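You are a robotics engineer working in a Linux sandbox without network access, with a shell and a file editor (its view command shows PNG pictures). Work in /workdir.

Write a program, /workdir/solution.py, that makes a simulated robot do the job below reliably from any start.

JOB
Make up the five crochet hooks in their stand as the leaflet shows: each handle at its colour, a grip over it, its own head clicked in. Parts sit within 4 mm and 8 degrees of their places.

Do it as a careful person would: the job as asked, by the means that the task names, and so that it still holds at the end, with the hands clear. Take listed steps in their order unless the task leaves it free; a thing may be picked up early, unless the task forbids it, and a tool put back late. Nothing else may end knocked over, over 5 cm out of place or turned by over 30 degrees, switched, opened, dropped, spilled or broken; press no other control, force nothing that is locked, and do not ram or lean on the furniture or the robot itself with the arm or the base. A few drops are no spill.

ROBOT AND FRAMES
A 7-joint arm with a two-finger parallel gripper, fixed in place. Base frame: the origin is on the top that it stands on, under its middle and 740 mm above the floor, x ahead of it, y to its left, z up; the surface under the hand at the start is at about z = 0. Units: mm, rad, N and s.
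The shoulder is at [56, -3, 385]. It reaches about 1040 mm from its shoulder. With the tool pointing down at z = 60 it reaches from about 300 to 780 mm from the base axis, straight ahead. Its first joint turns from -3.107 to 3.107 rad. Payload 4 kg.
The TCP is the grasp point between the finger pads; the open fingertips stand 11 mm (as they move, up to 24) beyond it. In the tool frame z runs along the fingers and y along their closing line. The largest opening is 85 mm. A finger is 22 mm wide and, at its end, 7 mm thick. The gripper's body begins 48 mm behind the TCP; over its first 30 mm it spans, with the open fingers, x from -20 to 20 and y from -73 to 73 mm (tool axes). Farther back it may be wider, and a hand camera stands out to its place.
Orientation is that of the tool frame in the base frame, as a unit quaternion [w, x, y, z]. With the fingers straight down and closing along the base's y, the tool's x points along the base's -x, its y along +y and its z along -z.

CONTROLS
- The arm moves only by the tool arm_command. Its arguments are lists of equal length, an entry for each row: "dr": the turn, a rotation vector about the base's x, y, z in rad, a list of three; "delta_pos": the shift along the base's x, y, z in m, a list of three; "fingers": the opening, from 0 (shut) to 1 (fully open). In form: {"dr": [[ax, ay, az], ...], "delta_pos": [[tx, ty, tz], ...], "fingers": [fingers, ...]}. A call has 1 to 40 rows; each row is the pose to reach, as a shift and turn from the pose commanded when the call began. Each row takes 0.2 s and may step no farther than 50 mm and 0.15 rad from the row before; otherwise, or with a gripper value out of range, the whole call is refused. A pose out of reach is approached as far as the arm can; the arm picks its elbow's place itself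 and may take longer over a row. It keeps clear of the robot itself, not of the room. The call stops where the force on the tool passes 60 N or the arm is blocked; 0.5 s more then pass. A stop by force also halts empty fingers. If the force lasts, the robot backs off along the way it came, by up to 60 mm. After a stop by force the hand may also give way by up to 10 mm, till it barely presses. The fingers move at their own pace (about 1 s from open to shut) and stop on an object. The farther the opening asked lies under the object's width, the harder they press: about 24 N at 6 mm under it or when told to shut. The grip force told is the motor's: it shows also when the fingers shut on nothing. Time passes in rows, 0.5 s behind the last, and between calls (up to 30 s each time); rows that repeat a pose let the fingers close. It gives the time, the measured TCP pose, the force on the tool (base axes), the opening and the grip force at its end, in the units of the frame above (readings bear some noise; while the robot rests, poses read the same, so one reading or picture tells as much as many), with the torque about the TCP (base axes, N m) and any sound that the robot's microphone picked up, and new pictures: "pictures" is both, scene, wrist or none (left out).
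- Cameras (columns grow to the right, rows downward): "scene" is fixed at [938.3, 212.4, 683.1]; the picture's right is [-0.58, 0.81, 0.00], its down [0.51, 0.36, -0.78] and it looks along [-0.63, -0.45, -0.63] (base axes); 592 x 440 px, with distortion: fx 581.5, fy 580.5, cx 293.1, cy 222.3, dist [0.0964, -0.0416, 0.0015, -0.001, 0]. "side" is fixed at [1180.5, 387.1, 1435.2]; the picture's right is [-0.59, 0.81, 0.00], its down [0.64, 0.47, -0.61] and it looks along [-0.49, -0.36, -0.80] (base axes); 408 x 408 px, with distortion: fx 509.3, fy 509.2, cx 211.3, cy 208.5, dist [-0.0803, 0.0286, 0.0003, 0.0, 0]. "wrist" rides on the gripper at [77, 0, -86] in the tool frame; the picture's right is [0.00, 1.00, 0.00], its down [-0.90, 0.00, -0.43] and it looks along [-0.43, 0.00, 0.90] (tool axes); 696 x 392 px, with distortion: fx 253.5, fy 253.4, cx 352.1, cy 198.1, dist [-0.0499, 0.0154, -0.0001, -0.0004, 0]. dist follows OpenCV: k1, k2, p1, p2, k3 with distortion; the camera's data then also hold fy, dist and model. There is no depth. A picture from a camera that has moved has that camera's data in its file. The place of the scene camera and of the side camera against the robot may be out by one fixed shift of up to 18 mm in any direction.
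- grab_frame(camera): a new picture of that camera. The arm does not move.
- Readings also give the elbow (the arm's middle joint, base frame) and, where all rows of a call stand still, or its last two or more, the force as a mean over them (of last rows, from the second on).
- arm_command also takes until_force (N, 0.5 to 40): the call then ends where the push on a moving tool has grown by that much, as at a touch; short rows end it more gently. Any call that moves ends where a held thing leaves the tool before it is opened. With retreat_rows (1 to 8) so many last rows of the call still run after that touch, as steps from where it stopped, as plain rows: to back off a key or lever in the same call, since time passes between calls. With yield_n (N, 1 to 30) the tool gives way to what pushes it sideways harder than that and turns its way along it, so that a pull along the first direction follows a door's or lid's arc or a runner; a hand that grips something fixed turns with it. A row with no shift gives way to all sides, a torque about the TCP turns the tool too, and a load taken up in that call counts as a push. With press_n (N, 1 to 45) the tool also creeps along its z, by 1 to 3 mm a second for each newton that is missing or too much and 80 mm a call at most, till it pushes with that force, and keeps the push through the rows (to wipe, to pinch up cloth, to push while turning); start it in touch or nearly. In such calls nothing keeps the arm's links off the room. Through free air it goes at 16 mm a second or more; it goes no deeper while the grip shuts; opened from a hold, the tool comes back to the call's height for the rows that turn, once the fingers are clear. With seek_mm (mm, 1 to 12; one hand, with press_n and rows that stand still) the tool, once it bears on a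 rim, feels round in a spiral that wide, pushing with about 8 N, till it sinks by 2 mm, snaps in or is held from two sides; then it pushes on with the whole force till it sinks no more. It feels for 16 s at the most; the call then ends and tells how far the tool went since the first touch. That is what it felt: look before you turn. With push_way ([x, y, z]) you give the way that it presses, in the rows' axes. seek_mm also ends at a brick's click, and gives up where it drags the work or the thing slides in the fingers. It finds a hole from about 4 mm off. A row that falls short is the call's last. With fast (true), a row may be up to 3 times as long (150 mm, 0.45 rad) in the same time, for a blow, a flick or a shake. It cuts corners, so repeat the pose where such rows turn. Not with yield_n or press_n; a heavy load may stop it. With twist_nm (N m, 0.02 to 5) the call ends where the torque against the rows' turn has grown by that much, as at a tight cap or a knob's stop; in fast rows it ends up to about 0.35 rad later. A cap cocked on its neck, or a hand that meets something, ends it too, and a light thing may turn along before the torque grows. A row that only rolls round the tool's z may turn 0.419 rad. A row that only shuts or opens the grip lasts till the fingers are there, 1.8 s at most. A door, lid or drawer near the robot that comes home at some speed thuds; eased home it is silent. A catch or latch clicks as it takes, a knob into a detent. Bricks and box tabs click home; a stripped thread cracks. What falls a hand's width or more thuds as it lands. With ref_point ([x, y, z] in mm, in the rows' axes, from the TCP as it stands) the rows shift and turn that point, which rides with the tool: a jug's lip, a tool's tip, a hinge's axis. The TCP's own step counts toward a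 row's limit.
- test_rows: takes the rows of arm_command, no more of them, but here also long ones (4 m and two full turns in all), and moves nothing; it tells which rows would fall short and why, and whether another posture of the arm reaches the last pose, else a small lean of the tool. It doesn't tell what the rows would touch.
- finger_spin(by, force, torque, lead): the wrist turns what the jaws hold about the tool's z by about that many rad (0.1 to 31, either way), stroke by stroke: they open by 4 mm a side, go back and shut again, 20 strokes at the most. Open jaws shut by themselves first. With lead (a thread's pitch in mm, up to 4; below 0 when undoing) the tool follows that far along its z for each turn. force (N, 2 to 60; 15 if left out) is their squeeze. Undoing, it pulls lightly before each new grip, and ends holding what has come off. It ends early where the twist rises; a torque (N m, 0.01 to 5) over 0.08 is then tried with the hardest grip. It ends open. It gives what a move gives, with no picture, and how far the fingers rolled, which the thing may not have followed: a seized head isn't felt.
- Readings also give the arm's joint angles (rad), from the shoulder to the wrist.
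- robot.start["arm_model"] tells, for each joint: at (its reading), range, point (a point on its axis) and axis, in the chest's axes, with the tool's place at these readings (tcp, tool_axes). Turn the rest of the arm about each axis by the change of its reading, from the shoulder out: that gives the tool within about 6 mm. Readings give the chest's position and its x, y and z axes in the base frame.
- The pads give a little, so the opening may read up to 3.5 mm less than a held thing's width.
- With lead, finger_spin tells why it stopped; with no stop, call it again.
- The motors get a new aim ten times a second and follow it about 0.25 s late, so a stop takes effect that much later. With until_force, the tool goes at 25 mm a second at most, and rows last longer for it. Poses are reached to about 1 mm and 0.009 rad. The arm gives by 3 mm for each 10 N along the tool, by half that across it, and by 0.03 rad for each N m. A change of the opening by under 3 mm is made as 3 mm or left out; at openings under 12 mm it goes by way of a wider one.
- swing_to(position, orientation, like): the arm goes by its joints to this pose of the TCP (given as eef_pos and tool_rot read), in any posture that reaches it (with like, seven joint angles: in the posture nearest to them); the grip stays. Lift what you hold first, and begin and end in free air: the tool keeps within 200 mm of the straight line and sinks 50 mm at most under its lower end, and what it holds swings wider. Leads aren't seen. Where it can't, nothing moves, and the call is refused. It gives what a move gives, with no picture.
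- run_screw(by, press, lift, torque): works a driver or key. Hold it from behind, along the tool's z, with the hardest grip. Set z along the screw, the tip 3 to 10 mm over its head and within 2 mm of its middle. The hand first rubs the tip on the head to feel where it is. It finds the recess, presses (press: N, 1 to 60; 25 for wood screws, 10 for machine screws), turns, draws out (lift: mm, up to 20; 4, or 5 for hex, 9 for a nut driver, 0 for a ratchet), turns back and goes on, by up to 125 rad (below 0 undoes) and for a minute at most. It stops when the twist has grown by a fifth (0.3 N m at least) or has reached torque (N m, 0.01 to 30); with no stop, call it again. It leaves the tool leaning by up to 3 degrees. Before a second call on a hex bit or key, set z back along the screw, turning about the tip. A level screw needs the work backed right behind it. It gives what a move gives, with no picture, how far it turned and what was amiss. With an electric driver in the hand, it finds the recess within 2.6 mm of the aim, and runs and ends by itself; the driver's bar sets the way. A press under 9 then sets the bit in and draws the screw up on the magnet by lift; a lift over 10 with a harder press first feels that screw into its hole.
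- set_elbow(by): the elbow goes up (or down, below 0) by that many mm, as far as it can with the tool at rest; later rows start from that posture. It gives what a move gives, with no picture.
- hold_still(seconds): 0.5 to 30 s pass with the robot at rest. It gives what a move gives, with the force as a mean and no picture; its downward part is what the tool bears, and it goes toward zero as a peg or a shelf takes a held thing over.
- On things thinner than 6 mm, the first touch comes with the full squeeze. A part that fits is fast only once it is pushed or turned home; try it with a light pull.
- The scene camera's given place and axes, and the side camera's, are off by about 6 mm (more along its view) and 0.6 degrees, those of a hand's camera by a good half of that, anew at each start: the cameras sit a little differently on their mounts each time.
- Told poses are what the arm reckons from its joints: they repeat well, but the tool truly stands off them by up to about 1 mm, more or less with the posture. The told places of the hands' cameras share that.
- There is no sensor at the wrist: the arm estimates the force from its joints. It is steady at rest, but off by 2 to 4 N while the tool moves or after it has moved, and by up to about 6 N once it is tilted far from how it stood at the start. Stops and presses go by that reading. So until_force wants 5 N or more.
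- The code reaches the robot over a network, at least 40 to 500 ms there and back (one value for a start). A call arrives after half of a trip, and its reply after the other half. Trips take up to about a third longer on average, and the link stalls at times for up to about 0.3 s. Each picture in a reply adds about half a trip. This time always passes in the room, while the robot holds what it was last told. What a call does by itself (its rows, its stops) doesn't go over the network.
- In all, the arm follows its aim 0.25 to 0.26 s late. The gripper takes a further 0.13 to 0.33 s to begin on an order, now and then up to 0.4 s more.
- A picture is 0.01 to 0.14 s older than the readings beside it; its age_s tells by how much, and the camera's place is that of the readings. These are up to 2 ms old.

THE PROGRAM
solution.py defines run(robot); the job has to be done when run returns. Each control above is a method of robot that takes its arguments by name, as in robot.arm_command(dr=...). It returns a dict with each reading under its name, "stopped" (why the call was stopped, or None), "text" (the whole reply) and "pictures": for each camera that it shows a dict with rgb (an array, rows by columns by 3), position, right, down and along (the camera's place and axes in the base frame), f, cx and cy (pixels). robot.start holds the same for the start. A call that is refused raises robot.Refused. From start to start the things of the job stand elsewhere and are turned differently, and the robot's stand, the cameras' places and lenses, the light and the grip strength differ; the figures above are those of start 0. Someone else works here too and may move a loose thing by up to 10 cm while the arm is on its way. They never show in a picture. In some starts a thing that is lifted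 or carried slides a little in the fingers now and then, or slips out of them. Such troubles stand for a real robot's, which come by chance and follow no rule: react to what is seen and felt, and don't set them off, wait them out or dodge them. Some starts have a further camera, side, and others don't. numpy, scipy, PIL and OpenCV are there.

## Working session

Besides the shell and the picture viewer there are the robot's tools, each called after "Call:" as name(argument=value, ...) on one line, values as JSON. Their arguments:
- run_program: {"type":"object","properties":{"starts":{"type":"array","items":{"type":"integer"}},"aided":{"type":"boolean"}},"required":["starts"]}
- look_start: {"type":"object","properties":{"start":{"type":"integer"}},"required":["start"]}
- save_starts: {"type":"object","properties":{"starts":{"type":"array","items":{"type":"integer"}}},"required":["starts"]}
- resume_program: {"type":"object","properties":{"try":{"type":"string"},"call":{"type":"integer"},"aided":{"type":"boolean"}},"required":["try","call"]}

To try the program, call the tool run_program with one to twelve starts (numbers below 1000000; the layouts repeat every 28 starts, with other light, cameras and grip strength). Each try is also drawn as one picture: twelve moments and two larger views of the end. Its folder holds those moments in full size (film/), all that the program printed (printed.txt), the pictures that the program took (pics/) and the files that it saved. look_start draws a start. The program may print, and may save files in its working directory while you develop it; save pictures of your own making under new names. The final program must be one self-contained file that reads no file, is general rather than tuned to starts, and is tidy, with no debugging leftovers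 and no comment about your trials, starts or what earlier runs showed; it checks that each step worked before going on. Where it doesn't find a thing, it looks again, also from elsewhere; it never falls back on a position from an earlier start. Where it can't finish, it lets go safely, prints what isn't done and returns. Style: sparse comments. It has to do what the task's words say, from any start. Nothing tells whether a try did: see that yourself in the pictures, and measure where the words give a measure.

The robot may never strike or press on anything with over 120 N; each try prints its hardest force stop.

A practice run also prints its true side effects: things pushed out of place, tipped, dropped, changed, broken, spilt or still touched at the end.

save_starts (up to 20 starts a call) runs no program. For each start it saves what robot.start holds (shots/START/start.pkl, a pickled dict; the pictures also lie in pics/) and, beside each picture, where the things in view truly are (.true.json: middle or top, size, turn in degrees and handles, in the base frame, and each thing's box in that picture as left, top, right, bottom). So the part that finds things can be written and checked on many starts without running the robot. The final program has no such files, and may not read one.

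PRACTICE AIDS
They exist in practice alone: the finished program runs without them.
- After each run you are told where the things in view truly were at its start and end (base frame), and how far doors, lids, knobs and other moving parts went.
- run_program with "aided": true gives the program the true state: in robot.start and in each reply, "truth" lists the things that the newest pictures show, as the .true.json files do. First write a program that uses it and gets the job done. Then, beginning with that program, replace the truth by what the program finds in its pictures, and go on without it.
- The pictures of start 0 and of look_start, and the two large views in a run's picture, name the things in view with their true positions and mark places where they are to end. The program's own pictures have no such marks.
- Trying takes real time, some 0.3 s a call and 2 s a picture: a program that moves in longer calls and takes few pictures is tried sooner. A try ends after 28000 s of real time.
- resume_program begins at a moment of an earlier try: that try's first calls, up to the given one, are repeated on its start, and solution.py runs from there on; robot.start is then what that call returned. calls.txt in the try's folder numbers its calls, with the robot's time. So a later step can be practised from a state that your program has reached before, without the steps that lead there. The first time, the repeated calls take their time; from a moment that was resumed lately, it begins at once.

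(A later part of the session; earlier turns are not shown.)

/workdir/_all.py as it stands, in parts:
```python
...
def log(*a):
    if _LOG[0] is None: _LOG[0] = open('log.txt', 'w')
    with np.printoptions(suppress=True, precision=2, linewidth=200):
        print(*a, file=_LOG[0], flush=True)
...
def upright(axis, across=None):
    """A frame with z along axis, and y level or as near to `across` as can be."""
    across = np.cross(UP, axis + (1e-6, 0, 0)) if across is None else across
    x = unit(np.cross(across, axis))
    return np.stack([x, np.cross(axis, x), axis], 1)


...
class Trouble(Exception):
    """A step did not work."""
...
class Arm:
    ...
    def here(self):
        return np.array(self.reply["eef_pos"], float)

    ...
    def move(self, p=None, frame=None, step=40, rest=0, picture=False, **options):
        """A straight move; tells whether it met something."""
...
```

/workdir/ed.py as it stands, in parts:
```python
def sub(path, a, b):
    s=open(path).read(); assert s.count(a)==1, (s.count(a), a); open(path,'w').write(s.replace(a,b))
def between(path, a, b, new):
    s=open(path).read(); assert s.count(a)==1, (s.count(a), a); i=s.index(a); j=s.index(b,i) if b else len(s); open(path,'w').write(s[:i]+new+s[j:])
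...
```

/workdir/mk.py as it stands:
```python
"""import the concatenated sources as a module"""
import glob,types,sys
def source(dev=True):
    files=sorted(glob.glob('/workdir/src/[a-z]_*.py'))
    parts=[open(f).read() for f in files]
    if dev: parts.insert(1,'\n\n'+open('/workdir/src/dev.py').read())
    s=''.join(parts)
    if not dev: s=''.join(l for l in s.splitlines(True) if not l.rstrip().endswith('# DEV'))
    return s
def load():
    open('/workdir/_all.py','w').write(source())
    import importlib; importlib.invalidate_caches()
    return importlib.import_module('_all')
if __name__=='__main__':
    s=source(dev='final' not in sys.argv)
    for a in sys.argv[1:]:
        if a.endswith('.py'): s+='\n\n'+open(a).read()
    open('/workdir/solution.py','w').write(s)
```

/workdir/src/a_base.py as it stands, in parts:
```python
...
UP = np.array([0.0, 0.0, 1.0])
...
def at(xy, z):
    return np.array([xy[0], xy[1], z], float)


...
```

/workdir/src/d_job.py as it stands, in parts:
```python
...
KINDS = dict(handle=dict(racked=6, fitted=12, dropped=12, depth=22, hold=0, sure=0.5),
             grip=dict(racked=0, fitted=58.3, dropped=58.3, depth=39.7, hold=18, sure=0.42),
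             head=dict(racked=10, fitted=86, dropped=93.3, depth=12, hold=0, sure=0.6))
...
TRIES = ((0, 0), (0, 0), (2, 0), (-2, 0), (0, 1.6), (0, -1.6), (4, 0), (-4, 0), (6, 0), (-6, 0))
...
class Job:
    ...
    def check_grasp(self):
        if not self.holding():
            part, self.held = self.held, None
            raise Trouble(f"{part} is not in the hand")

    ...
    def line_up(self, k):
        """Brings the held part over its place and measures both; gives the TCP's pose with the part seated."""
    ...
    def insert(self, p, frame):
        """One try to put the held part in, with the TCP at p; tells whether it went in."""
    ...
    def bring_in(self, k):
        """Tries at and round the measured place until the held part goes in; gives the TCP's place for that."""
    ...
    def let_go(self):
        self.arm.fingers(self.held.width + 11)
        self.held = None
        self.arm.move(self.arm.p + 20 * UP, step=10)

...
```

```bash
cd /workdir && grep -nE "ENTER head|HOME head|slide|TROUBLE|MISS|GRASP the .* head|handle top|top share" runs/036_start1016/log.txt | awk -F: '$1>300' | cut -c1-140 | head -150; grep -n "def slide" -A32 src/b_see.py; cat src/c_move.py | sed -n 1,184p
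```

```text
306:slide 2.0 2.75 against 1.72
309:handle top at [-0.74 -0.2  39.69]
316:slide 0.0 2.76 against 2.76
334:TROUBLE a grip is no longer where it was
406:slide -8.0 2.06 against 1.17
409:handle top at [ 1.39 -1.74 39.7 ]
416:slide -0.25 2.00 against 2.00
451:slide -1.0 2.91 against 2.91
454:handle top at [-0.33 -1.21 39.7 ]
461:slide -0.5 2.75 against 2.75
497:slide -2.25 2.25 against 1.90
500:handle top at [ 0.87 -0.45 39.7 ]
507:slide -2.5 2.96 against 1.77
519:GRASP the red head  [ 599.94 -172.71   29.55] cost 0.88 tilt -0 opening 32
538:slide 2.0 3.50 against 1.85
541:top share 0.60 [ 0.76 -0.47  0.69]
542:handle top at [-0.55 -0.54 12.  ]
546:ENTER head lag 2.1
547:MISS head 1
554:slide 0.0 3.35 against 3.35
557:top share 0.62 [ 0.83 -0.5   0.69]
558:handle top at [-0.39 -0.64 12.  ]
562:ENTER head lag 2.5
563:MISS head 1
570:slide 0.0 3.29 against 3.29
573:top share 0.57 [0.96 0.08 0.67]
574:handle top at [-0.16 -0.56 12.  ]
578:ENTER head lag 2.6
579:MISS head 1
586:slide 0.0 3.39 against 3.39
589:top share 0.63 [0.16 0.   0.67]
590:handle top at [ 0.04 -0.5  12.  ]
594:ENTER head lag 2.3
595:MISS head 1
602:slide 0.0 3.47 against 3.47
605:top share 0.63 [0.97 0.15 0.67]
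606:handle top at [ 0.32 -0.48 12.  ]
610:ENTER head lag 2.3
611:MISS head 1
618:slide 0.0 3.38 against 3.38
621:top share 0.62 [ 0.81 -0.15  0.69]
622:handle top at [ 0.21 -0.31 12.  ]
626:ENTER head lag 2.1
627:MISS head 1
634:slide 0.0 3.28 against 3.28
637:top share 0.63 [0.63 0.26 0.67]
638:handle top at [ 0.12 -0.19 12.  ]
642:ENTER head lag 5.6
643:MISS head 1
650:slide 0.0 3.36 against 3.36
653:top share 0.60 [0.69 0.35 0.68]
654:handle top at [ 0.18 -0.16 12.  ]
658:ENTER head lag 5.8
659:MISS head 1
666:slide 0.0 3.37 against 3.37
669:top share 0.63 [0.74 0.23 0.69]
670:handle top at [ 0.49 -0.29 12.  ]
674:ENTER head lag 5.0
675:MISS head 1
682:slide 0.0 3.37 against 3.37
685:top share 0.63 [0.67 0.33 0.68]
686:handle top at [ 0.21 -0.3  12.  ]
690:ENTER head lag 4.7
691:MISS head 1
693:TROUBLE the red head does not go into its place
732:GRASP the green head  [ 450.47 -184.33   29.55] cost 1.09 tilt -6 opening 32
751:slide 0.5 3.16 against 3.16
754:top share 0.80 [-0.63  0.12  0.68]
755:handle top at [-0.75 -0.16 12.  ]
759:ENTER head lag 1.0
761:HOME head short -0.4 snap
772:GRASP the purple head  [ 550.24 -176.71   29.55] cost 1.20 tilt 6 opening 32
792:slide 1.25 2.96 against 2.91
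795:top share 0.55 [-0.19  0.06  0.68]
796:handle top at [ 0.3  -0.48 12.  ]
800:ENTER head lag 0.6
802:HOME head short 3.6 
804:HOME head short 3.4 
806:HOME head short -1.2 snap
818:GRASP the blue head  [ 400.79 -188.16   29.55] cost 1.30 tilt -6 opening 32
840:slide 1.25 2.99 against 2.70
843:top share 0.50 [-0.15  0.05  0.68]
844:handle top at [-0.03 -0.77 12.  ]
848:ENTER head lag 1.1
850:HOME head short 3.5 
852:HOME head short -0.3 snap
861:GRASP the red head  [ 600.   -173.21   29.55] cost 1.84 tilt -0 opening 32
880:slide 0.5 2.84 against 2.84
883:top share 0.53 [-0.59  0.04  0.71]
884:handle top at [-0.05 -0.4  12.  ]
888:ENTER head lag 0.6
890:HOME head short 3.1 
892:HOME head short -0.5 snap
903:GRASP the yellow head  [ 500.25 -180.47   29.55] cost 1.89 tilt 18 opening 32
925:slide 4.25 3.20 against 1.28
928:top share 0.62 [-0.47  0.06  0.66]
929:handle top at [-0.37 -0.07 12.  ]
933:ENTER head lag 3.8
934:MISS head 4
941:slide 0.25 2.93 against 2.93
944:top share 0.79 [-0.22  0.24  0.66]
945:handle top at [-0.28 -0.07 12.  ]
949:ENTER head lag 4.0
950:MISS head 4
957:slide 0.25 2.99 against 2.99
960:top share 0.62 [-0.23  0.11  0.66]
961:handle top at [-0.24 -0.18 12.  ]
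965:ENTER head lag 8.1
966:MISS head 4
973:slide 0.25 3.01 against 3.01
976:top share 0.62 [-0.33  0.22  0.66]
977:handle top at [-0.3  -0.11 12.  ]
981:ENTER head lag 3.8
982:MISS head 4
989:slide 0.0 2.77 against 2.77
992:top share 0.59 [-0.94  0.26  0.66]
993:handle top at [-0.43 -0.09 12.  ]
997:ENTER head lag 4.0
998:MISS head 4
1005:slide 0.25 2.61 against 2.61
1008:top share 0.59 [-0.62  0.53  0.66]
1009:handle top at [-0.37 -0.16 12.  ]
1013:ENTER head lag 3.9
1014:MISS head 4
1021:slide 0.25 2.89 against 2.89
1024:top share 0.69 [-0.59  0.36  0.66]
1025:handle top at [-0.27 -0.1  12.  ]
1029:ENTER head lag 7.9
1030:MISS head 4
1037:slide 0.25 2.84 against 2.84
1040:top share 0.56 [-0.66  0.25  0.67]
1041:handle top at [-0.14 -0.12 12.  ]
1045:ENTER head lag 7.9
1046:MISS head 4
1053:slide 0.25 2.83 against 2.83
1056:top share 0.72 [-0.6   0.44  0.66]
1057:handle top at [-0.57  0.01 12.  ]
1061:ENTER head lag 7.5
1062:MISS head 4
1069:slide 0.25 2.89 against 2.89
1072:top share 0.64 [-0.69  0.39  0.67]
1073:handle top at [-0.29 -0.05 12.  ]
1077:ENTER head lag 8.0
1078:MISS head 4
1080:TROUBLE the yellow head does not go into its place
1116:GRASP the yellow head  [ 500.31 -180.64   29.55] cost 2.90 tilt -18 opening 32
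1137:slide 0.5 2.31 against 2.31
1140:top share 0.77 [0.59 0.26 0.71]
1141:handle top at [ 0.73 -0.4  12.  ]
1145:ENTER head lag 1.2
337:def slide_scores(held, view, slides):
338-    """How well a held part's ends and seams meet the edges in the picture along its middle, for each slide."""
339-    part = held.moved(*view.tool())
340-    sight = part.middle - view.place
341-    across, turns = part.frame[:, 1], span(0.45, 0.002)
342-    aside = np.array([-3.5, -2.5, 2.5, 3.5] if part.kind == "head" else [-1.5, -0.5, 0.5, 1.5])
343-    line = view.place + turn(turns[:, None] * across) @ sight
344-    pixels = view.project(line[:, None] + aside[:, None] * across)
345-    light, tint = (sample(image, pixels).mean(1) for image in (view.light, view.tint(part.colour)))
346-    change = np.linalg.norm(np.gradient(light, axis=0), axis=1)
347-    contrast = np.linalg.norm(np.roll(light, -3, 0) ** 0.5 - np.roll(light, 3, 0) ** 0.5, axis=1)
348-    edge = (change / (maximum_filter1d(change, 11) + 1e-6)) ** 2 * ramp(contrast, 0.015, 0.08)
349-    tint = uniform_filter1d(tint, 7)
350-    onset = np.roll(tint, -7) - np.roll(tint, 7)
351-
352-    def sighted(heights, side):
353-        radii = np.sqrt(np.maximum(np.interp(heights, *part.profile.T) ** 2 - aside[-2:].mean() ** 2, 0))
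354-        points = part.point((slides[:, None] + heights)[..., None]) + side * radii[:, None] * part.frame[:, 0]
355-        rays = points - view.place
356-        return np.arctan2(np.cross(sight, rays) @ across, rays @ sight)
357-
358-    heights = np.minimum(part.profile[:, 0], part.shown[1] + 4)
359-    corners = np.c_[sighted(heights, 1), sighted(heights, -1)]
360-    score = (np.interp(corners.min(1), turns, (0.5 + edge) * ramp(onset, 0.05, 0.5))
361-             + np.interp(corners.max(1), turns, (0.5 + edge) * ramp(-onset, 0.05, 0.5)))
362-    seams = sighted(np.array(SHAPES[part.kind]["seams"]), -np.sign(sight @ part.frame[:, 0]))
363-    return score + 0.7 * np.interp(seams, turns, edge).sum(1)
364-
365-
366:def slide(held, views):
367-    """How far a held part has slid up along its axis."""
368-    slides = span(18, 0.25)
369-    score = np.mean([slide_scores(held, view, slides) for view in views], 0)
370-    best, steady = np.argmax(score - 0.02 * abs(slides)), score[abs(slides) <= 1].max()
371-    log("slide", slides[best], "%.2f against %.2f" % (score[best], steady))  # DEV
372-    return slides[best] if score[best] > max(steady + 0.45 + 0.03 * abs(slides[best]), 1.7) else 0.0
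373-
374-
375-def likeness(part, feet, axes, views, masks):
376-    """For many places of a part, how much it stands out there in the pictures, from about 0 to 1."""
377-    heights = np.linspace(part.shown[0] + 2, part.shown[1] - 2, 5)
378-    radii = np.interp(heights, *part.profile.T)[:, None]
379-    middles = feet[:, None] + axes[:, None] * heights[:, None]
380-    total, weights = 0, 0.02
381-    for view, mask in zip(views, masks):
382-        sight = middles[:, 2:3] - view.place
383-        distance = np.linalg.norm(sight, axis=2, keepdims=True)
384-        side = unit(np.cross(axes[:, None], sight))
385-        ahead, margin = unit(np.cross(sight, side)), 1.5 + 2.2 * distance / view.focal[0]
386-        facing_eye = abs(np.sum(axes[:, None] * sight, 2, keepdims=True)) / distance
387-        end = ahead * (facing_eye * radii.max() + margin + 2 * np.sqrt(1.0001 - facing_eye ** 2))
388-        wide = side * (np.maximum(radii, facing_eye ** 8 * radii.max()) + margin)
389-        groups = (np.concatenate([middles + 0.55 * side * radii, middles - 0.55 * side * radii], 1),
390-                  np.concatenate([middles[:, ::2] + wide[:, ::2], middles[:, ::2] - wide[:, ::2]]
391-                                 + [middles[:, :1] - end, middles[:, -1:] + end] * 2, 1))
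392-        means, seen = [], 1
393-        for points in groups:
394-            pixels = view.project(points)
395-            shown = 1 - sample(mask, pixels, 1.0)
396-            means.append(np.sum(sample(view.tint(part.colour), pixels) * shown, 1) / (shown.sum(1) + 1e-3))
397-            seen = seen * shown.mean(1)
398-        weight = seen * ramp(distance[:, 0, 0], 900, 0) ** 2


# ---------------------------------------------------------------- moving

class Trouble(Exception):
    """A step did not work."""


POINT = np.zeros((1, 4))
ROBOT_POSTS, ROBOT_PLATE = [(60, 0, 52, 460), (-50, 175, 45, 1500)], (15, 45, 0, 106, 172, 101)


class Room:
    """What the hand must keep off: the top, posts (x, y, radius, top), boxes (pose, half sizes, top), the leaflet,
    any wall behind it and whatever stands far to its sides."""

    def __init__(self, posts, boxes, leaflet):
        self.posts, self.boxes, self.leaflet = ROBOT_POSTS + posts, [ROBOT_PLATE] + boxes, leaflet

    def clearance(self, balls, p, frame=np.eye(3), floor=0):
        """The least distance of the balls from all that, for arrays of tool poses."""
        points = (balls[:, :3] @ np.swapaxes(frame, -1, -2) + p[..., None, :]).astype(np.float32)
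        x, y, z = np.moveaxis(points, -1, 0)

        def beyond(aside, above):
            return np.hypot(np.maximum(aside, 0), np.maximum(above, 0)) + np.minimum(np.maximum(aside, above), 0)

        def local(cx, cy, yaw):
            c, s = np.float32(np.cos(yaw)), np.float32(np.sin(yaw))
            return (x - cx) * c + (y - cy) * s, (y - cy) * c - (x - cx) * s

        least = z - floor
        for cx, cy, radius, top in np.array(self.posts, np.float32):
            least = np.minimum(least, beyond(np.hypot(x - cx, y - cy) - radius, z - top))
        for cx, cy, yaw, half_u, half_v, top in np.array(self.boxes, np.float32):
            u, v = local(cx, cy, yaw)
            least = np.minimum(least, beyond(beyond(abs(u) - half_u, abs(v) - half_v), z - top))
        if self.leaflet is not None:
            u, v = local(*np.float32(self.leaflet))
            wedge = np.maximum(np.maximum(z * np.sin(LEAN) - v * np.cos(LEAN), v - 200), z - LEAFLET[1] * np.cos(LEAN))
            aside = abs(u) - LEAFLET[0] / 2
            wall = 200 - 0.45 * np.maximum(aside, 0) - v
            least = np.min([least, beyond(aside, wedge) - 6, wall, beyond(480 - aside, z - 265)], 0)
        return (least - balls[:, 3]).min(-1)


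class Arm:
    """The robot's controls, by absolute poses. p and frame are the pose last commanded."""

    def __init__(self, robot):
        self.robot, self.reply, self.model = robot, robot.start, Kinematics(robot.start)
        self.opening, self.lost_at, self.heard = 85.0, None, ""
        self.resync()

    @property
    def here(self):
        return np.array(self.reply["eef_pos"], float)

    @property
    def joints(self):
        return np.array(self.reply["joint angles"], float)

    @property
    def gap(self):
        return self.reply["finger_gap"]

    def resync(self):
        w, x, y, z = self.reply["tool_rot"]
        self.p, self.frame = self.here, Rotation.from_quat([x, y, z, w]).as_matrix()

    def interrupted(self, p, frame):
        """Notes how a move to a pose ended; tells whether it was only cut short by a change in the grasp."""
        stopped = self.reply["stopped"] or ""
        self.p, self.frame = p, frame
        self.heard += str(self.reply.get("heard") or "")
        if stopped or np.linalg.norm(self.here - p) > 12 + np.linalg.norm(self.reply["force"]):
            self.resync()
        if "left the tool" in stopped:
            self.lost_at = self.here
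        return "left the tool" in stopped

    def rows(self, p, frame, step, rest):
        shift, spin = p - self.p, Rotation.from_matrix(frame @ self.frame.T).as_rotvec()
        count = int(max(np.linalg.norm(shift) / step, np.linalg.norm(spin) / 0.12)) + 1
        shares = np.minimum(np.arange(1, count + rest + 1) / count, 1)[:, None]
        return dict(dr=(shares * spin).tolist(), delta_pos=(shares * shift / 1000).tolist(),
                    fingers=[self.opening / 85] * len(shares))

    def move(self, p=None, frame=None, step=40, rest=0, picture=False, **options):
        """A straight move; tells whether it met something."""
        p = self.p if p is None else np.array(p, float)
        frame = self.frame if frame is None else frame
        for _ in range(3):
            self.reply = self.robot.arm_command(**self.rows(p, frame, step, rest + 2 * picture),
                                                pictures="wrist" if picture else "none", **options)
            trace("move", p.round(1), options, self.reply)  # DEV
            if not self.interrupted(p, frame):
                return bool(self.reply["stopped"])
        return False

    def can_reach(self, p):
        return "fall short" not in self.robot.test_rows(**self.rows(p, self.frame, 40, 0))["text"]

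    def fingers(self, opening):
        self.opening = opening
        self.move()

    def posture(self, p, frame):
        """The joint angles for a pose, with the wrist as it is now where that has room; or None."""
        options = [self.model.inverse(p, frame, flip) for flip in (False, True)]
        options = [(abs(q - self.joints).max() + 3 * (abs(q[4]) > 2) + 10 * max(0, 0.15 - margin), k, q)
                   for k, (q, margin) in enumerate(options) if margin > 0.01]
        return min(options)[2] if options else None

    def swing(self, p, frame, q):
        """Goes straight in the joints, in legs that are short enough for the arm to take."""
        legs = int(abs(q - self.joints)[:6].max() / 0.9) + 1
        stops = [(p, frame, q)] + [(*self.model.forward(q), q) for q in np.linspace(q, self.joints, legs + 1)[1:-1]]
        for _ in range(30):
            p, frame, q = stops[-1]
            x, y, z, w = Rotation.from_matrix(frame).as_quat()
            try:
                self.reply = self.robot.swing_to(position=p.tolist(), orientation=[w, x, y, z], like=q.tolist())
            except self.robot.Refused:
                log("refused", p, self.joints, q)  # DEV
                if abs(q - self.joints).max() < 0.15:
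                    break
                halfway = (q + self.joints) / 2
                stops.append((*self.model.forward(halfway), halfway))
                continue
            trace("swing", p.round(1), q.round(2), self.reply)  # DEV
            if self.interrupted(p, frame):
                continue
            if self.reply["stopped"] or np.linalg.norm(self.here - p) > 12:
                break
            stops.pop()
            if not stops:
                return
        raise Trouble("the arm did not get to where it was sent")

    def way_is_clear(self, stops, room, balls, least):
        way = np.concatenate([np.linspace(a, b, 4 + int(abs(b - a).max() / 0.06)) for a, b in zip(stops, stops[1:])])
        free = room.clearance(balls, *self.model.forward(way))
        return free.min() >= min(18, free[-1] - 1, max(free[0] - 1, least))

    def detours(self, then):
        """Postures by which to go to another one with the arm drawn in or turned aside, the shortest way first."""
        now, limits = self.joints, self.model.limits
        changes = grid(span(0.9, 0.3), [0, -0.3, -0.6], [0], span(0.4, 0.4), span(0.5, 0.5), span(0.5, 0.5), [0])
        stops = (now + then) / 2 + changes * np.r_[np.ones(4), (then - now)[4:]]
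        stops = stops[(stops[:, 1] > 0) & (stops > limits[:, 0] + 0.1).all(1) & (stops < limits[:, 1] - 0.1).all(1)]
        return stops[np.argsort(np.linalg.norm(stops - now, axis=1) + np.linalg.norm(stops - then, axis=1))]

    def travel(self, p, frame, room, balls):
        """Goes to a pose by the joints, rising first and going round as far as it takes for the way to be clear."""
        for floor in np.arange(0, 300, 45) + min(p[2], self.p[2]):
            goal = at(p, max(p[2], floor))
            if self.posture(goal, frame) is None:
                break
            if self.p[2] < floor - 1:
                self.move(at(self.p, floor))
            then = self.posture(goal, frame)
            for by in [[]] + ([[q] for q in self.detours(then)] if floor > 280 else []):
                if self.way_is_clear([self.joints, *by, then], room, balls, -np.inf if floor > 280 else 10):
                    for q in by:
                        log("detour", self.joints, q, then)  # DEV
                        self.swing(*self.model.forward(q), q)
                    self.swing(goal, frame, then)
                    if goal[2] > p[2]:
                        self.move(p)
                    return
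        raise Trouble("the arm finds no way there")

    def strain(self, p, frames, rises):
        """What it costs the arm to hold these poses and to go straight up from them; infinite where it can't."""
        best = np.full(len(p), np.inf)
        for flip in (False, True):
            q, margin = self.model.inverse(p + np.array(rises)[:, None, None] * UP, frames, flip)
            margin, bend = margin.min(0), abs(q[..., 5]).min(0)
            swivel = np.ptp(q[..., [4, 6]], axis=0).max(-1)
            cost = (2 * ramp(margin, 0.35, 0.05) ** 2 + 2 * ramp(bend, 0.5, 0.15) ** 2 + swivel
                    + 0.06 * abs(q[-1] - self.joints).max(-1) + 0.5 * ramp(abs(q[0, :, 4]), 1, 2))
            best = np.minimum(best, np.where((margin > 0.05) & (bend > 0.15) & (swivel < 1), cost, np.inf))
        return best
```

```bash
cd /workdir && cat > /tmp/e.py <<'EOF'
from ed import *
between(d, '    def bring_in(self, k):', '    def let_go(self):', '''    def bring_in(self, k):
        """Tries at and round the measured place until the held part goes in; gives the TCP's place for that."""
        arm, kind = self.arm, self.held.kind
        tries, shortfalls, rise = list(TRIES[:4] if kind == "grip" else TRIES), {}, 0
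        while tries:
            aside = tries.pop(0)
            p, frame = self.line_up(k)
            p = p + upright(UP, frame[:, 1]) @ at(aside, rise)
            if self.insert(p, frame):
                return p
            self.check_grasp()
            shortfalls[aside] = arm.here[2] - p[2]
            log("MISS", kind, k, aside, rise, shortfalls[aside])  # DEV
            arm.move(at(p, max(arm.here[2], p[2] + KINDS[kind]["depth"]) + 12), step=10)
            # A head that sinks much deeper at one place has met the hole there, and hangs lower than it looks.
            deepest = min(shortfalls, key=shortfalls.get)
            if kind == "head" and not rise and max(shortfalls.values()) > shortfalls[deepest] + 2.5:
                tries, rise = [deepest] + tries, shortfalls[deepest] - 8.8
        raise Trouble(f"{self.held} does not go into its place")

''')
EOF
cat ed.py; python3 /tmp/e.py; grep -n "def bring_in" -A24 src/d_job.py
```

```text
def sub(path, a, b):
    s=open(path).read(); assert s.count(a)==1, (s.count(a), a); open(path,'w').write(s.replace(a,b))
def between(path, a, b, new):
    s=open(path).read(); assert s.count(a)==1, (s.count(a), a); i=s.index(a); j=s.index(b,i) if b else len(s); open(path,'w').write(s[:i]+new+s[j:])
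a,b,c,d=('/workdir/src/'+n+'.py' for n in ('a_base','b_see','c_move','d_job'))
587:    def bring_in(self, k):
588-        """Tries at and round the measured place until the held part goes in; gives the TCP's place for that."""
589-        arm, kind = self.arm, self.held.kind
590-        tries, shortfalls, rise = list(TRIES[:4] if kind == "grip" else TRIES), {}, 0
591-        while tries:
592-            aside = tries.pop(0)
593-            p, frame = self.line_up(k)
594-            p = p + upright(UP, frame[:, 1]) @ at(aside, rise)
595-            if self.insert(p, frame):
596-                return p
597-            self.check_grasp()
598-            shortfalls[aside] = arm.here[2] - p[2]
599-            log("MISS", kind, k, aside, rise, shortfalls[aside])  # DEV
600-            arm.move(at(p, max(arm.here[2], p[2] + KINDS[kind]["depth"]) + 12), step=10)
601-            # A head that sinks much deeper at one place has met the hole there, and hangs lower than it looks.
602-            deepest = min(shortfalls, key=shortfalls.get)
603-            if kind == "head" and not rise and max(shortfalls.values()) > shortfalls[deepest] + 2.5:
604-                tries, rise = [deepest] + tries, shortfalls[deepest] - 8.8
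605-        raise Trouble(f"{self.held} does not go into its place")
606-
607-    def let_go(self):
608-        self.arm.fingers(self.held.width + 11)
609-        self.held = None
610-        self.arm.move(self.arm.p + 20 * UP, step=10)
611-
```

```bash
cd /workdir && cat > /tmp/e.py <<'EOF'
from ed import *
sub(d, '''            shortfalls[aside] = arm.here[2] - p[2]
''', '''            shortfalls[aside] = arm.here[2] - p[2] - (KINDS[kind]["dropped"] - KINDS[kind]["fitted"])
''')
sub(d, 'shortfalls[deepest] - 8.8', 'shortfalls[deepest]')
EOF
python3 /tmp/e.py; python3 lint.py; python3 mk.py
```

```text
unused def run
undefined set() 1700 lines
```

Call:
run_program(starts=[1016,90,91,92,93,94])

```text
start 1016: the program ran to its end; ended at 1181 s after 572 calls; force stops 0; side effects: none; picture: runs/037_start1016/film.png
truly, at the start (base frame, mm): hook stand middle [667.0, -312.0, 17.0], turned -5.0 degrees; green hook handle middle [735.0, -97.0, 49.0], turned -178.0 degrees; rubber grip middle [962.0, -346.0, 20.0], turned -95.0 degrees; red hook handle middle [635.0, -100.0, 49.0], turned -178.0 degrees; rubber grip middle [909.0, -240.0, 20.0], turned 38.0 degrees; blue hook handle middle [835.0, -94.0, 49.0], turned -178.0 degrees; rubber grip middle [403.0, -262.0, 20.0], turned 169.0 degrees; purple hook handle middle [685.0, -98.0, 49.0], turned -178.0 degrees; rubber grip middle [388.0, -416.0, 20.0], turned -162.0 degrees; yellow hook handle middle [785.0, -96.0, 49.0], turned -178.0 degrees; rubber grip middle [461.0, -278.0, 20.0], turned -149.0 degrees; green hook head middle [450.0, -185.0, 44.0], turned -176.0 degrees; red hook head middle [600.0, -173.0, 44.0], turned -176.0 degrees; blue hook head middle [400.0, -188.0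, 44.0], turned -176.0 degrees; purple hook head middle [550.0, -177.0, 44.0], turned -176.0 degrees; yellow hook head middle [500.0, -181.0, 44.0], turned -176.0 degrees
truly, at the end (base frame, mm): hook stand middle [667.0, -312.0, 17.0], turned -5.0 degrees; green hook handle middle [564.0, -304.0, 55.0], turned -178.0 degrees; rubber grip middle [719.0, -316.0, 78.0], turned -175.0 degrees; red hook handle middle [615.0, -307.0, 55.0], turned 177.0 degrees; rubber grip middle [771.0, -321.0, 78.0], turned -14.0 degrees; blue hook handle middle [667.0, -312.0, 55.0], turned 159.0 degrees; rubber grip middle [667.0, -312.0, 78.0], turned -123.0 degrees; purple hook handle middle [719.0, -316.0, 55.0], turned 160.0 degrees; rubber grip middle [563.0, -304.0, 78.0], turned -140.0 degrees; yellow hook handle middle [770.0, -321.0, 55.0], turned 166.0 degrees; rubber grip middle [616.0, -308.0, 78.0], turned -139.0 degrees; green hook head middle [564.0, -304.0, 120.0], turned -176.0 degrees; red hook head middle [615.0, -307.0, 120.0], turned 162.0 degrees; blue hook head middle [667.0, -312.0, 120.0], turned -108.0 degrees; purple hook head middle [718.0, -317.0, 120.0], turned -41.0 degrees; yellow hook head middle [771.0, -321.0, 120.0], turned 72.0 degrees

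start 90: the program ran to its end; ended at 832 s after 384 calls; force stops 0; side effects: none; picture: runs/037_start90/film.png
truly, at the start (base frame, mm): hook stand middle [737.0, 250.0, 17.0], turned -127.0 degrees; green hook handle middle [602.0, 398.0, 49.0], turned -132.0 degrees; rubber grip middle [824.0, 500.0, 20.0], turned 155.0 degrees; red hook handle middle [535.0, 324.0, 49.0], turned -132.0 degrees; rubber grip middle [922.0, 285.0, 20.0], turned 57.0 degrees; blue hook handle middle [669.0, 472.0, 49.0], turned -132.0 degrees; rubber grip middle [565.0, 125.0, 20.0], turned 0.0 degrees; purple hook handle middle [568.0, 361.0, 49.0], turned -132.0 degrees; rubber grip middle [650.0, 76.0, 20.0], turned -170.0 degrees; yellow hook handle middle [636.0, 435.0, 49.0], turned -132.0 degrees; rubber grip middle [570.0, 50.0, 20.0], turned -109.0 degrees; green hook head middle [506.0, 194.0, 44.0], turned -135.0 degrees; red hook head middle [612.0, 300.0, 44.0], turned -135.0 degrees; blue hook head middle [470.0, 159.0, 44.0], turned -135.0 degrees; purple hook head middle [576.0, 265.0, 44.0], turned -135.0 degrees; yellow hook head middle [541.0, 230.0, 44.0], turned -135.0 degrees
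truly, at the end (base frame, mm): hook stand middle [738.0, 250.0, 17.0], turned -127.0 degrees; green hook handle middle [799.0, 333.0, 55.0], turned -140.0 degrees; rubber grip middle [799.0, 333.0, 78.0], turned 79.0 degrees; red hook handle middle [768.0, 291.0, 55.0], turned -169.0 degrees; rubber grip middle [768.0, 291.0, 78.0], turned -9.0 degrees; blue hook handle middle [737.0, 249.0, 55.0], turned -125.0 degrees; rubber grip middle [675.0, 167.0, 78.0], turned 29.0 degrees; purple hook handle middle [706.0, 208.0, 55.0], turned -132.0 degrees; rubber grip middle [707.0, 208.0, 78.0], turned -150.0 degrees; yellow hook handle middle [675.0, 166.0, 55.0], turned -139.0 degrees; rubber grip middle [737.0, 250.0, 78.0], turned -123.0 degrees; green hook head middle [800.0, 334.0, 120.0], turned 120.0 degrees; red hook head middle [768.0, 292.0, 120.0], turned 15.0 degrees; blue hook head middle [737.0, 249.0, 120.0], turned 90.0 degrees; purple hook head middle [706.0, 208.0, 120.0], turned -150.0 degrees; yellow hook head middle [675.0, 166.0, 120.0], turned -143.0 degrees
Looking round again: a grip is no longer where it was.

start 91: the program ran to its end; ended at 724 s after 342 calls; force stops 0; side effects: none; picture: runs/037_start91/film.png
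truly, at the start (base frame, mm): hook stand middle [432.0, -268.0, 17.0], turned -179.0 degrees; green hook handle middle [564.0, -84.0, 49.0], turned -176.0 degrees; rubber grip middle [728.0, -107.0, 20.0], turned -48.0 degrees; red hook handle middle [464.0, -91.0, 49.0], turned -176.0 degrees; rubber grip middle [492.0, -150.0, 20.0], turned 161.0 degrees; blue hook handle middle [663.0, -77.0, 49.0], turned -176.0 degrees; rubber grip middle [211.0, -274.0, 20.0], turned 168.0 degrees; purple hook handle middle [514.0, -88.0, 49.0], turned -176.0 degrees; rubber grip middle [192.0, -231.0, 20.0], turned 170.0 degrees; yellow hook handle middle [613.0, -81.0, 49.0], turned -176.0 degrees; rubber grip middle [123.0, -248.0, 20.0], turned 149.0 degrees; green hook head middle [228.0, -114.0, 44.0], turned -159.0 degrees; red hook head middle [367.0, -59.0, 44.0], turned -159.0 degrees; blue hook head middle [181.0, -133.0, 44.0], turned -159.0 degrees; purple hook head middle [321.0, -78.0, 44.0], turned -159.0 degrees; yellow hook head middle [274.0, -96.0, 44.0], turned -159.0 degrees
truly, at the end (base frame, mm): hook stand middle [432.0, -268.0, 17.0], turned -179.0 degrees; green hook handle middle [536.0, -267.0, 55.0], turned -176.0 degrees; rubber grip middle [535.0, -267.0, 78.0], turned -47.0 degrees; red hook handle middle [484.0, -267.0, 55.0], turned -171.0 degrees; rubber grip middle [484.0, -267.0, 78.0], turned -153.0 degrees; blue hook handle middle [432.0, -268.0, 55.0], turned -176.0 degrees; rubber grip middle [327.0, -269.0, 78.0], turned -155.0 degrees; purple hook handle middle [380.0, -268.0, 55.0], turned -176.0 degrees; rubber grip middle [379.0, -269.0, 78.0], turned -138.0 degrees; yellow hook handle middle [327.0, -269.0, 55.0],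 turned 169.0 degrees; rubber grip middle [431.0, -267.0, 78.0], turned -136.0 degrees; green hook head middle [536.0, -267.0, 120.0], turned -166.0 degrees; red hook head middle [484.0, -267.0, 120.0], turned -167.0 degrees; blue hook head middle [432.0, -268.0, 120.0], turned 156.0 degrees; purple hook head middle [380.0, -268.0, 120.0], turned -174.0 degrees; yellow hook head middle [327.0, -269.0, 120.0], turned -136.0 degrees

start 92: the program ran to its end; ended at 1031 s after 460 calls; force stops 0; side effects: none; picture: runs/037_start92/film.png
truly, at the start (base frame, mm): hook stand middle [667.0, -312.0, 17.0], turned -5.0 degrees; green hook handle middle [735.0, -97.0, 49.0], turned -178.0 degrees; rubber grip middle [962.0, -346.0, 20.0], turned -95.0 degrees; red hook handle middle [635.0, -100.0, 49.0], turned -178.0 degrees; rubber grip middle [909.0, -240.0, 20.0], turned 38.0 degrees; blue hook handle middle [835.0, -94.0, 49.0], turned -178.0 degrees; rubber grip middle [403.0, -262.0, 20.0], turned 169.0 degrees; purple hook handle middle [685.0, -98.0, 49.0], turned -178.0 degrees; rubber grip middle [388.0, -416.0, 20.0], turned -162.0 degrees; yellow hook handle middle [785.0, -96.0, 49.0], turned -178.0 degrees; rubber grip middle [461.0, -278.0, 20.0], turned -149.0 degrees; green hook head middle [450.0, -185.0, 44.0], turned -176.0 degrees; red hook head middle [600.0, -173.0, 44.0], turned -176.0 degrees; blue hook head middle [400.0, -188.0, 44.0], turned -176.0 degrees; purple hook head middle [550.0, -177.0, 44.0], turned -176.0 degrees; yellow hook head middle [500.0, -181.0, 44.0], turned -176.0 degrees
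truly, at the end (base frame, mm): hook stand middle [667.0, -312.0, 17.0], turned -5.0 degrees; green hook handle middle [564.0, -303.0, 55.0], turned -178.0 degrees; rubber grip middle [718.0, -316.0, 78.0], turned -164.0 degrees; red hook handle middle [615.0, -308.0, 55.0], turned -178.0 degrees; rubber grip middle [771.0, -320.0, 78.0], turned -12.0 degrees; blue hook handle middle [667.0, -312.0, 55.0], turned -178.0 degrees; rubber grip middle [615.0, -307.0, 78.0], turned 177.0 degrees; purple hook handle middle [719.0, -316.0, 55.0], turned 166.0 degrees; rubber grip middle [666.0, -312.0, 78.0], turned -123.0 degrees; yellow hook handle middle [771.0, -320.0, 55.0], turned -87.0 degrees; rubber grip middle [564.0, -303.0, 78.0], turned -148.0 degrees; green hook head middle [563.0, -303.0, 120.0], turned -176.0 degrees; red hook head middle [615.0, -308.0, 120.0], turned -176.0 degrees; blue hook head middle [667.0, -312.0, 120.0], turned -123.0 degrees; purple hook head middle [719.0, -316.0, 120.0], turned -55.0 degrees; yellow hook head middle [771.0, -320.0, 120.0], turned 51.0 degrees
Looking round again: the yellow handle is not in the hand.
Looking round again: a grip is no longer where it was.

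start 93: the program ran to its end; ended at 753 s after 345 calls; force stops 0; side effects: none; picture: runs/037_start93/film.png
truly, at the start (base frame, mm): hook stand middle [443.0, -374.0, 17.0], turned -175.0 degrees; green hook handle middle [547.0, -122.0, 49.0], turned -177.0 degrees; rubber grip middle [788.0, -243.0, 20.0], turned -91.0 degrees; red hook handle middle [447.0, -128.0, 49.0], turned -177.0 degrees; rubber grip middle [665.0, -272.0, 20.0], turned 72.0 degrees; blue hook handle middle [647.0, -117.0, 49.0], turned -177.0 degrees; rubber grip middle [244.0, -398.0, 20.0], turned 72.0 degrees; purple hook handle middle [497.0, -125.0, 49.0], turned -177.0 degrees; rubber grip middle [272.0, -310.0, 20.0], turned 136.0 degrees; yellow hook handle middle [597.0, -120.0, 49.0], turned -177.0 degrees; rubber grip middle [161.0, -423.0, 20.0], turned -151.0 degrees; green hook head middle [205.0, -236.0, 44.0], turned 179.0 degrees; red hook head middle [355.0, -238.0, 44.0], turned 179.0 degrees; blue hook head middle [155.0, -236.0, 44.0], turned 179.0 degrees; purple hook head middle [305.0, -237.0, 44.0], turned 179.0 degrees; yellow hook head middle [255.0, -237.0, 44.0], turned 179.0 degrees
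truly, at the end (base frame, mm): hook stand middle [443.0, -374.0, 17.0], turned -175.0 degrees; green hook handle middle [547.0, -365.0, 55.0], turned -178.0 degrees; rubber grip middle [494.0, -370.0, 78.0], turned -74.0 degrees; red hook handle middle [495.0, -370.0, 55.0], turned -177.0 degrees; rubber grip middle [546.0, -365.0, 78.0], turned 73.0 degrees; blue hook handle middle [443.0, -374.0, 55.0], turned -177.0 degrees; rubber grip middle [339.0, -384.0, 78.0], turned 95.0 degrees; purple hook handle middle [391.0, -379.0, 55.0], turned -177.0 degrees; rubber grip middle [443.0, -374.0, 78.0], turned -178.0 degrees; yellow hook handle middle [339.0, -383.0, 55.0], turned -177.0 degrees; rubber grip middle [391.0, -379.0, 78.0], turned -105.0 degrees; green hook head middle [547.0, -365.0, 120.0], turned -121.0 degrees; red hook head middle [495.0, -370.0, 120.0], turned 180.0 degrees; blue hook head middle [443.0, -374.0, 120.0], turned -116.0 degrees; purple hook head middle [391.0, -379.0, 120.0], turned -173.0 degrees; yellow hook head middle [340.0, -383.0, 120.0], turned -128.0 degrees

start 94: the simulator could not run this start; take another
```

```bash
cd /workdir && python3 st.py '037_*' | cut -c1-170; grep -nE "MISS|ENTER head" runs/037_start1016/log.txt | cut -c1-100; ls runs/037_start93 runs/037_start93/film; cat shots/0/pics/*scene*.true.json 2>/dev/null | head -c 1500; ls shots/0 shots/0/pics
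```

```text
037_start1016 examine the blue handle share 0.72 score 0.72 [834.42 -93.83  58.57] [-0. -0.  1.]
037_start1016 MISS handle 3 (0, 0) 0 23.84026977695241
037_start1016 MISS handle 3 (0, 0) 0 24.040269776952414
037_start1016 MISS handle 3 (2, 0) 0 24.740269776952402
037_start1016 MISS handle 4 (0, 0) 0 21.01240879612422
037_start1016 MISS handle 4 (0, 0) 0 20.812408796124217
037_start1016 MISS handle 4 (2, 0) 0 23.212408796124222
037_start1016 MISS handle 2 (0, 0) 0 22.06020804854873
037_start1016 MISS handle 2 (0, 0) 0 21.860208048548728
037_start1016 MISS handle 2 (2, 0) 0 24.160208048548725
037_start1016 MISS handle 2 (-2, 0) 0 20.960208048548736
037_start1016 MISS handle 2 (0, 1.6) 0 22.06020804854873
037_start1016 MISS handle 2 (0, -1.6) 0 22.06020804854873
037_start1016 MISS handle 2 (4, 0) 0 24.06020804854873
037_start1016 MISS head 1 (0, 0) 0 2.8460184203405703
037_start1016 MISS head 1 (0, 0) 0 2.9460184203405646
037_start1016 MISS head 1 (2, 0) 0 3.1460184203405817
037_start1016 MISS head 1 (-2, 0) 0 3.0460184203405873
037_start1016 MISS head 1 (0, 1.6) 0 3.3460184203405703
037_start1016 MISS head 1 (0, -1.6) 0 3.3460184203405703
037_start1016 MISS head 1 (4, 0) 0 7.146018420340582
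037_start1016 MISS head 0 (0, 0) 0 3.4753152229315134
037_start1016 MISS head 0 (0, 0) 0 3.675315222931502
037_start1016 MISS head 0 (2, 0) 0 3.3753152229314907
037_start1016 MISS head 0 (-2, 0) 0 3.175315222931502
037_start1016 MISS head 0 (0, 1.6) 0 3.2753152229314964
037_start1016 MISS head 0 (0, -1.6) 0 3.675315222931502
037_start1016 MISS head 0 (4, 0) 0 7.375315222931491
037_start1016 MISS head 3 (0, 0) 0 3.084827528753479
037_start1016 MISS head 3 (0, 0) 0 3.084827528753479
037_start1016 MISS head 3 (2, 0) 0 3.1848275287534733
037_start1016 MISS head 3 (-2, 0) 0 3.1848275287534733
037_start1016 MISS head 3 (0, 1.6) 0 3.1848275287534733
037_start1016 MISS head 3 (0, -1.6) 0 2.9848275287534847
037_start1016 MISS head 3 (4, 0) 0 6.784827528753468
037_start90 TROUBLE a grip is no longer where it was
037_start92 MISS handle 0 (0, 0) 0 18.700825994354716
037_start92 MISS handle 0 (0, 0) 0 18.700825994354716
037_start92 TROUBLE the yellow handle is not in the hand
037_start92 examine the yellow handle share 0.70 score 0.70 [ 659.01 -160.08    8.  ] [-0.81 -0.59 -0.  ]
037_start92 TROUBLE a grip is no longer where it was
037_start92 examine a grip share 0.50 score 0.50 [ 324.03 -427.49   10.7 ] [-0.98 -0.18  0.  ]
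037_start92 refused [ 667.74 -310.23  193.15] [-0.78  0.84  0.03  1.37  0.35  1.19  0.81] [-0.05  1.35 -0.    0.75  1.11  1.53 -2.13]
check grip    n=  5 [0.   0.   0.   0.03 0.04]
check handle  n= 20 [0.   0.   0.8  0.91 0.95]
check head    n= 25 [0.86 0.87 0.93 0.98 0.98]
cost          n= 78 [0.04 0.04 0.86 3.64 6.85]
enter grip    n= 25 [-0.5  -0.38 -0.1   0.28  0.3 ]
enter handle  n= 40 [-0.4 -0.2  0.3  8.1  8.7]
enter head    n= 46 [0.3  0.6  1.4  5.32 6.7 ]
fitted grip   n= 25 [0.25 0.28 0.63 1.08 1.22]
fitted handle n= 25 [0.06 0.16 0.54 0.94 1.13]
fitted head   n= 25 [0.08 0.19 0.58 0.97 1.26]
grip force    n= 25 [3.   3.06 4.7  6.2  6.9 ]
grip gap      n= 25 [19.1 19.2 19.5 20.1 20.1]
home grip     n= 25 [-1.8  -0.78 -0.5   1.58  2.4 ]
home handle   n= 25 [-1.7  -0.74  0.    3.34  3.6 ]
labels        n=222 [0.67 0.9  0.96 0.97 0.98]
score grip    n=125 [0.   0.68 0.93 0.96 0.96]
score handle  n=102 [0.65 0.78 0.95 0.97 0.97]
score head    n= 75 [0.75 0.85 0.97 0.97 0.97]
share grip    n=125 [0.   0.56 0.74 1.   1.  ]
share handle  n=102 [0.21 0.43 0.74 0.92 1.  ]
share head    n= 75 [0.2  0.54 0.83 0.94 0.99]
slides        n= 16 [-7.   -3.62  2.12  4.06  5.  ]
stand share   n=222 [0.   0.77 0.92 0.99 1.  ]
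160:MISS handle 3 (0, 0) 0 23.84026977695241
173:MISS handle 3 (0, 0) 0 24.040269776952414
186:MISS handle 3 (2, 0) 0 24.740269776952402
234:MISS handle 4 (0, 0) 0 21.01240879612422
247:MISS handle 4 (0, 0) 0 20.812408796124217
260:MISS handle 4 (2, 0) 0 23.212408796124222
308:MISS handle 2 (0, 0) 0 22.06020804854873
321:MISS handle 2 (0, 0) 0 21.860208048548728
334:MISS handle 2 (2, 0) 0 24.160208048548725
347:MISS handle 2 (-2, 0) 0 20.960208048548736
360:MISS handle 2 (0, 1.6) 0 22.06020804854873
373:MISS handle 2 (0, -1.6) 0 22.06020804854873
386:MISS handle 2 (4, 0) 0 24.06020804854873
643:ENTER head lag 2.1
644:MISS head 1 (0, 0) 0 2.8460184203405703
659:ENTER head lag 2.2
660:MISS head 1 (0, 0) 0 2.9460184203405646
675:ENTER head lag 2.4
676:MISS head 1 (2, 0) 0 3.1460184203405817
691:ENTER head lag 2.3
692:MISS head 1 (-2, 0) 0 3.0460184203405873
707:ENTER head lag 2.6
708:MISS head 1 (0, 1.6) 0 3.3460184203405703
723:ENTER head lag 2.6
724:MISS head 1 (0, -1.6) 0 3.3460184203405703
739:ENTER head lag 6.4
740:MISS head 1 (4, 0) 0 7.146018420340582
755:ENTER head lag 0.7
797:ENTER head lag 2.8
798:MISS head 0 (0, 0) 0 3.4753152229315134
813:ENTER head lag 3.0
814:MISS head 0 (0, 0) 0 3.675315222931502
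829:ENTER head lag 2.7
830:MISS head 0 (2, 0) 0 3.3753152229314907
845:ENTER head lag 2.5
846:MISS head 0 (-2, 0) 0 3.175315222931502
861:ENTER head lag 2.6
862:MISS head 0 (0, 1.6) 0 3.2753152229314964
877:ENTER head lag 3.0
878:MISS head 0 (0, -1.6) 0 3.675315222931502
893:ENTER head lag 6.7
894:MISS head 0 (4, 0) 0 7.375315222931491
909:ENTER head lag 0.6
947:ENTER head lag 2.4
948:MISS head 3 (0, 0) 0 3.084827528753479
963:ENTER head lag 2.4
964:MISS head 3 (0, 0) 0 3.084827528753479
979:ENTER head lag 2.5
980:MISS head 3 (2, 0) 0 3.1848275287534733
995:ENTER head lag 2.5
996:MISS head 3 (-2, 0) 0 3.1848275287534733
1011:ENTER head lag 2.5
1012:MISS head 3 (0, 1.6) 0 3.1848275287534733
1027:ENTER head lag 2.3
1028:MISS head 3 (0, -1.6) 0 2.9848275287534847
1043:ENTER head lag 6.1
1044:MISS head 3 (4, 0) 0 6.784827528753468
1059:ENTER head lag 0.8
1105:ENTER head lag 0.7
1150:ENTER head lag 1.1
runs/037_start93:
calls.txt
film
film.png
log.txt
pics
printed.txt
show001_v010.jpg
show002_v011.jpg
show003_v014.jpg
show004_v015.jpg
show005_v016.jpg
show006_v019.jpg
show007_v020.jpg
show008_v021.jpg
show009_v024.jpg
show010_v025.jpg
show011_v026.jpg
show012_v029.jpg
show013_v030.jpg
show014_v031.jpg
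show015_v034.jpg
show016_v035.jpg
show017_v036.jpg
show018_v038.jpg
show019_v040.jpg
show020_v041.jpg
show021_v042.jpg
show022_v044.jpg
show023_v046.jpg
show024_v047.jpg
show025_v048.jpg
show026_v050.jpg
show027_v052.jpg
show028_v053.jpg
show029_v054.jpg
show030_v056.jpg
show031_v058.jpg
show032_v059.jpg
show033_v060.jpg
show034_v062.jpg
show035_v064.jpg
show036_v065.jpg
show037_v066.jpg
show038_v068.jpg
show039_v068.jpg
show040_v069.jpg
show041_v070.jpg
show042_v071.jpg
show043_v073.jpg
show044_v073.jpg
show045_v074.jpg
show046_v075.jpg
show047_v076.jpg
show048_v078.jpg
show049_v078.jpg
show050_v079.jpg
show051_v080.jpg
show052_v081.jpg
show053_v083.jpg
show054_v083.jpg
show055_v084.jpg
show056_v085.jpg
show057_v086.jpg
show058_v088.jpg
show059_v088.jpg
show060_v089.jpg
solution.py
view001.pkl
view002.pkl
view003.pkl
view004.pkl
view005.pkl
view006.pkl
view007.pkl
view008.pkl
view009.pkl
view010.pkl
view011.pkl
view012.pkl
view013.pkl
view014.pkl
view015.pkl
view016.pkl
view017.pkl
view018.pkl
view019.pkl
view020.pkl
view021.pkl
view022.pkl
view023.pkl
view024.pkl
view025.pkl
view026.pkl
view027.pkl
view028.pkl
view029.pkl
view030.pkl
view031.pkl
view032.pkl
view033.pkl
view034.pkl
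view035.pkl
view036.pkl
view037.pkl
view038.pkl
view039.pkl
view040.pkl
view041.pkl
view042.pkl
view043.pkl
view044.pkl
view045.pkl
view046.pkl
view047.pkl
view048.pkl
view049.pkl
view050.pkl
view051.pkl
view052.pkl
view053.pkl
view054.pkl
view055.pkl
view056.pkl
view057.pkl
view058.pkl
view059.pkl
view060.pkl
view061.pkl
view062.pkl
view063.pkl
view064.pkl
view065.pkl
view066.pkl
view067.pkl
view068.pkl
view069.pkl
view070.pkl
view071.pkl
view072.pkl
view073.pkl
view074.pkl
view075.pkl
view076.pkl
view077.pkl
view078.pkl
view079.pkl
view080.pkl
view081.pkl
view082.pkl
view083.pkl
view084.pkl
view085.pkl
view086.pkl
view087.pkl
view088.pkl
view089.pkl
view090.pkl
view091.pkl
view092.pkl
view093.pkl

runs/037_start93/film:
00_0s.png
01_29s.png
02_55s.png
03_110s.png
04_147s.png
05_184s.png
06_235s.png
07_299s.png
08_375s.png
09_517s.png
10_640s.png
11_753s.png
{"time_s": 0.0, "things": [{"name": "hook stand", "centre": [387.0, -309.0, 17.0], "size": [270.0, 72.0, 34.0], "yaw": -177.0, "tilt": 0, "foot_top_z": [0.0, 34.0], "box": [166, 198, 295, 314]}, {"name": "green hook handle", "centre": [531.0, -174.0, 49.0], "size": [16.0, 16.0, 86.0], "yaw": -173.0, "tilt": 0, "foot_top_z": [6.0, 92.0], "box": [236, 300, 249, 341]}, {"name": "rubber grip", "centre": [699.0, -252.0, 20.0], "size": [21.0, 20.0, 39.0], "yaw": -168.0, "tilt": 0, "foot_top_z": [0.0, 39.0], "box": [106, 376, 128, 407]}, {"name": "red hook handle", "centre": [432.0, -186.0, 49.0], "size": [16.0, 16.0, 86.0], "yaw": -173.0, "tilt": 0, "foot_top_z": [6.0, 92.0], "box": [272, 258, 283, 297]}, {"name": "rubber grip", "centre": [566.0, -269.0, 20.0], "size": [21.0, 20.0, 39.0], "yaw": 18.0, "tilt": 0, "foot_top_z": [0.0, 39.0], "box": [171, 310, 188, 337]}, {"name": "blue hook handle", "centre": [630.0, -163.0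, 49.0], "size": [16.0, 16.0, 86.0], "yaw": -173.0, "tilt": 0, "foot_top_z": [6.0, 92.0], "box": [192, 350, 209, 393]}, {"name": "rubber grip", "centre": [185.0, -332.0, 20.0], "size": [21.0, 20.0, 39.0], "yaw": 68.0, "tilt": 0, "foot_top_z": [0.0, 39.0], "box": [288, 179, 299, 202]}, {"name": "purple hook handle", "centre": [481.0, -180.0, 49.0], "size": [16.0, 16.0, 86.0], "yaw": -173.0, "tilt": 0, "foot_top_z": [6.0, 92.0], "box": [255, 278, 267, 318]}, {"name": "rubber grip", "centre": [133.0, -269.0, 20.0], "size": [21.0, 20.0, 39.0], "yaw": 156.0, "tilt": 0, "shots/0:
pics
start.pkl

shots/0/pics:
000_scene.json
000_scene.png
000_scene.true.json
000_side.json
000_side.png
000_side.true.json
000_wrist.json
000_wrist.png
000_wrist.true.json
```

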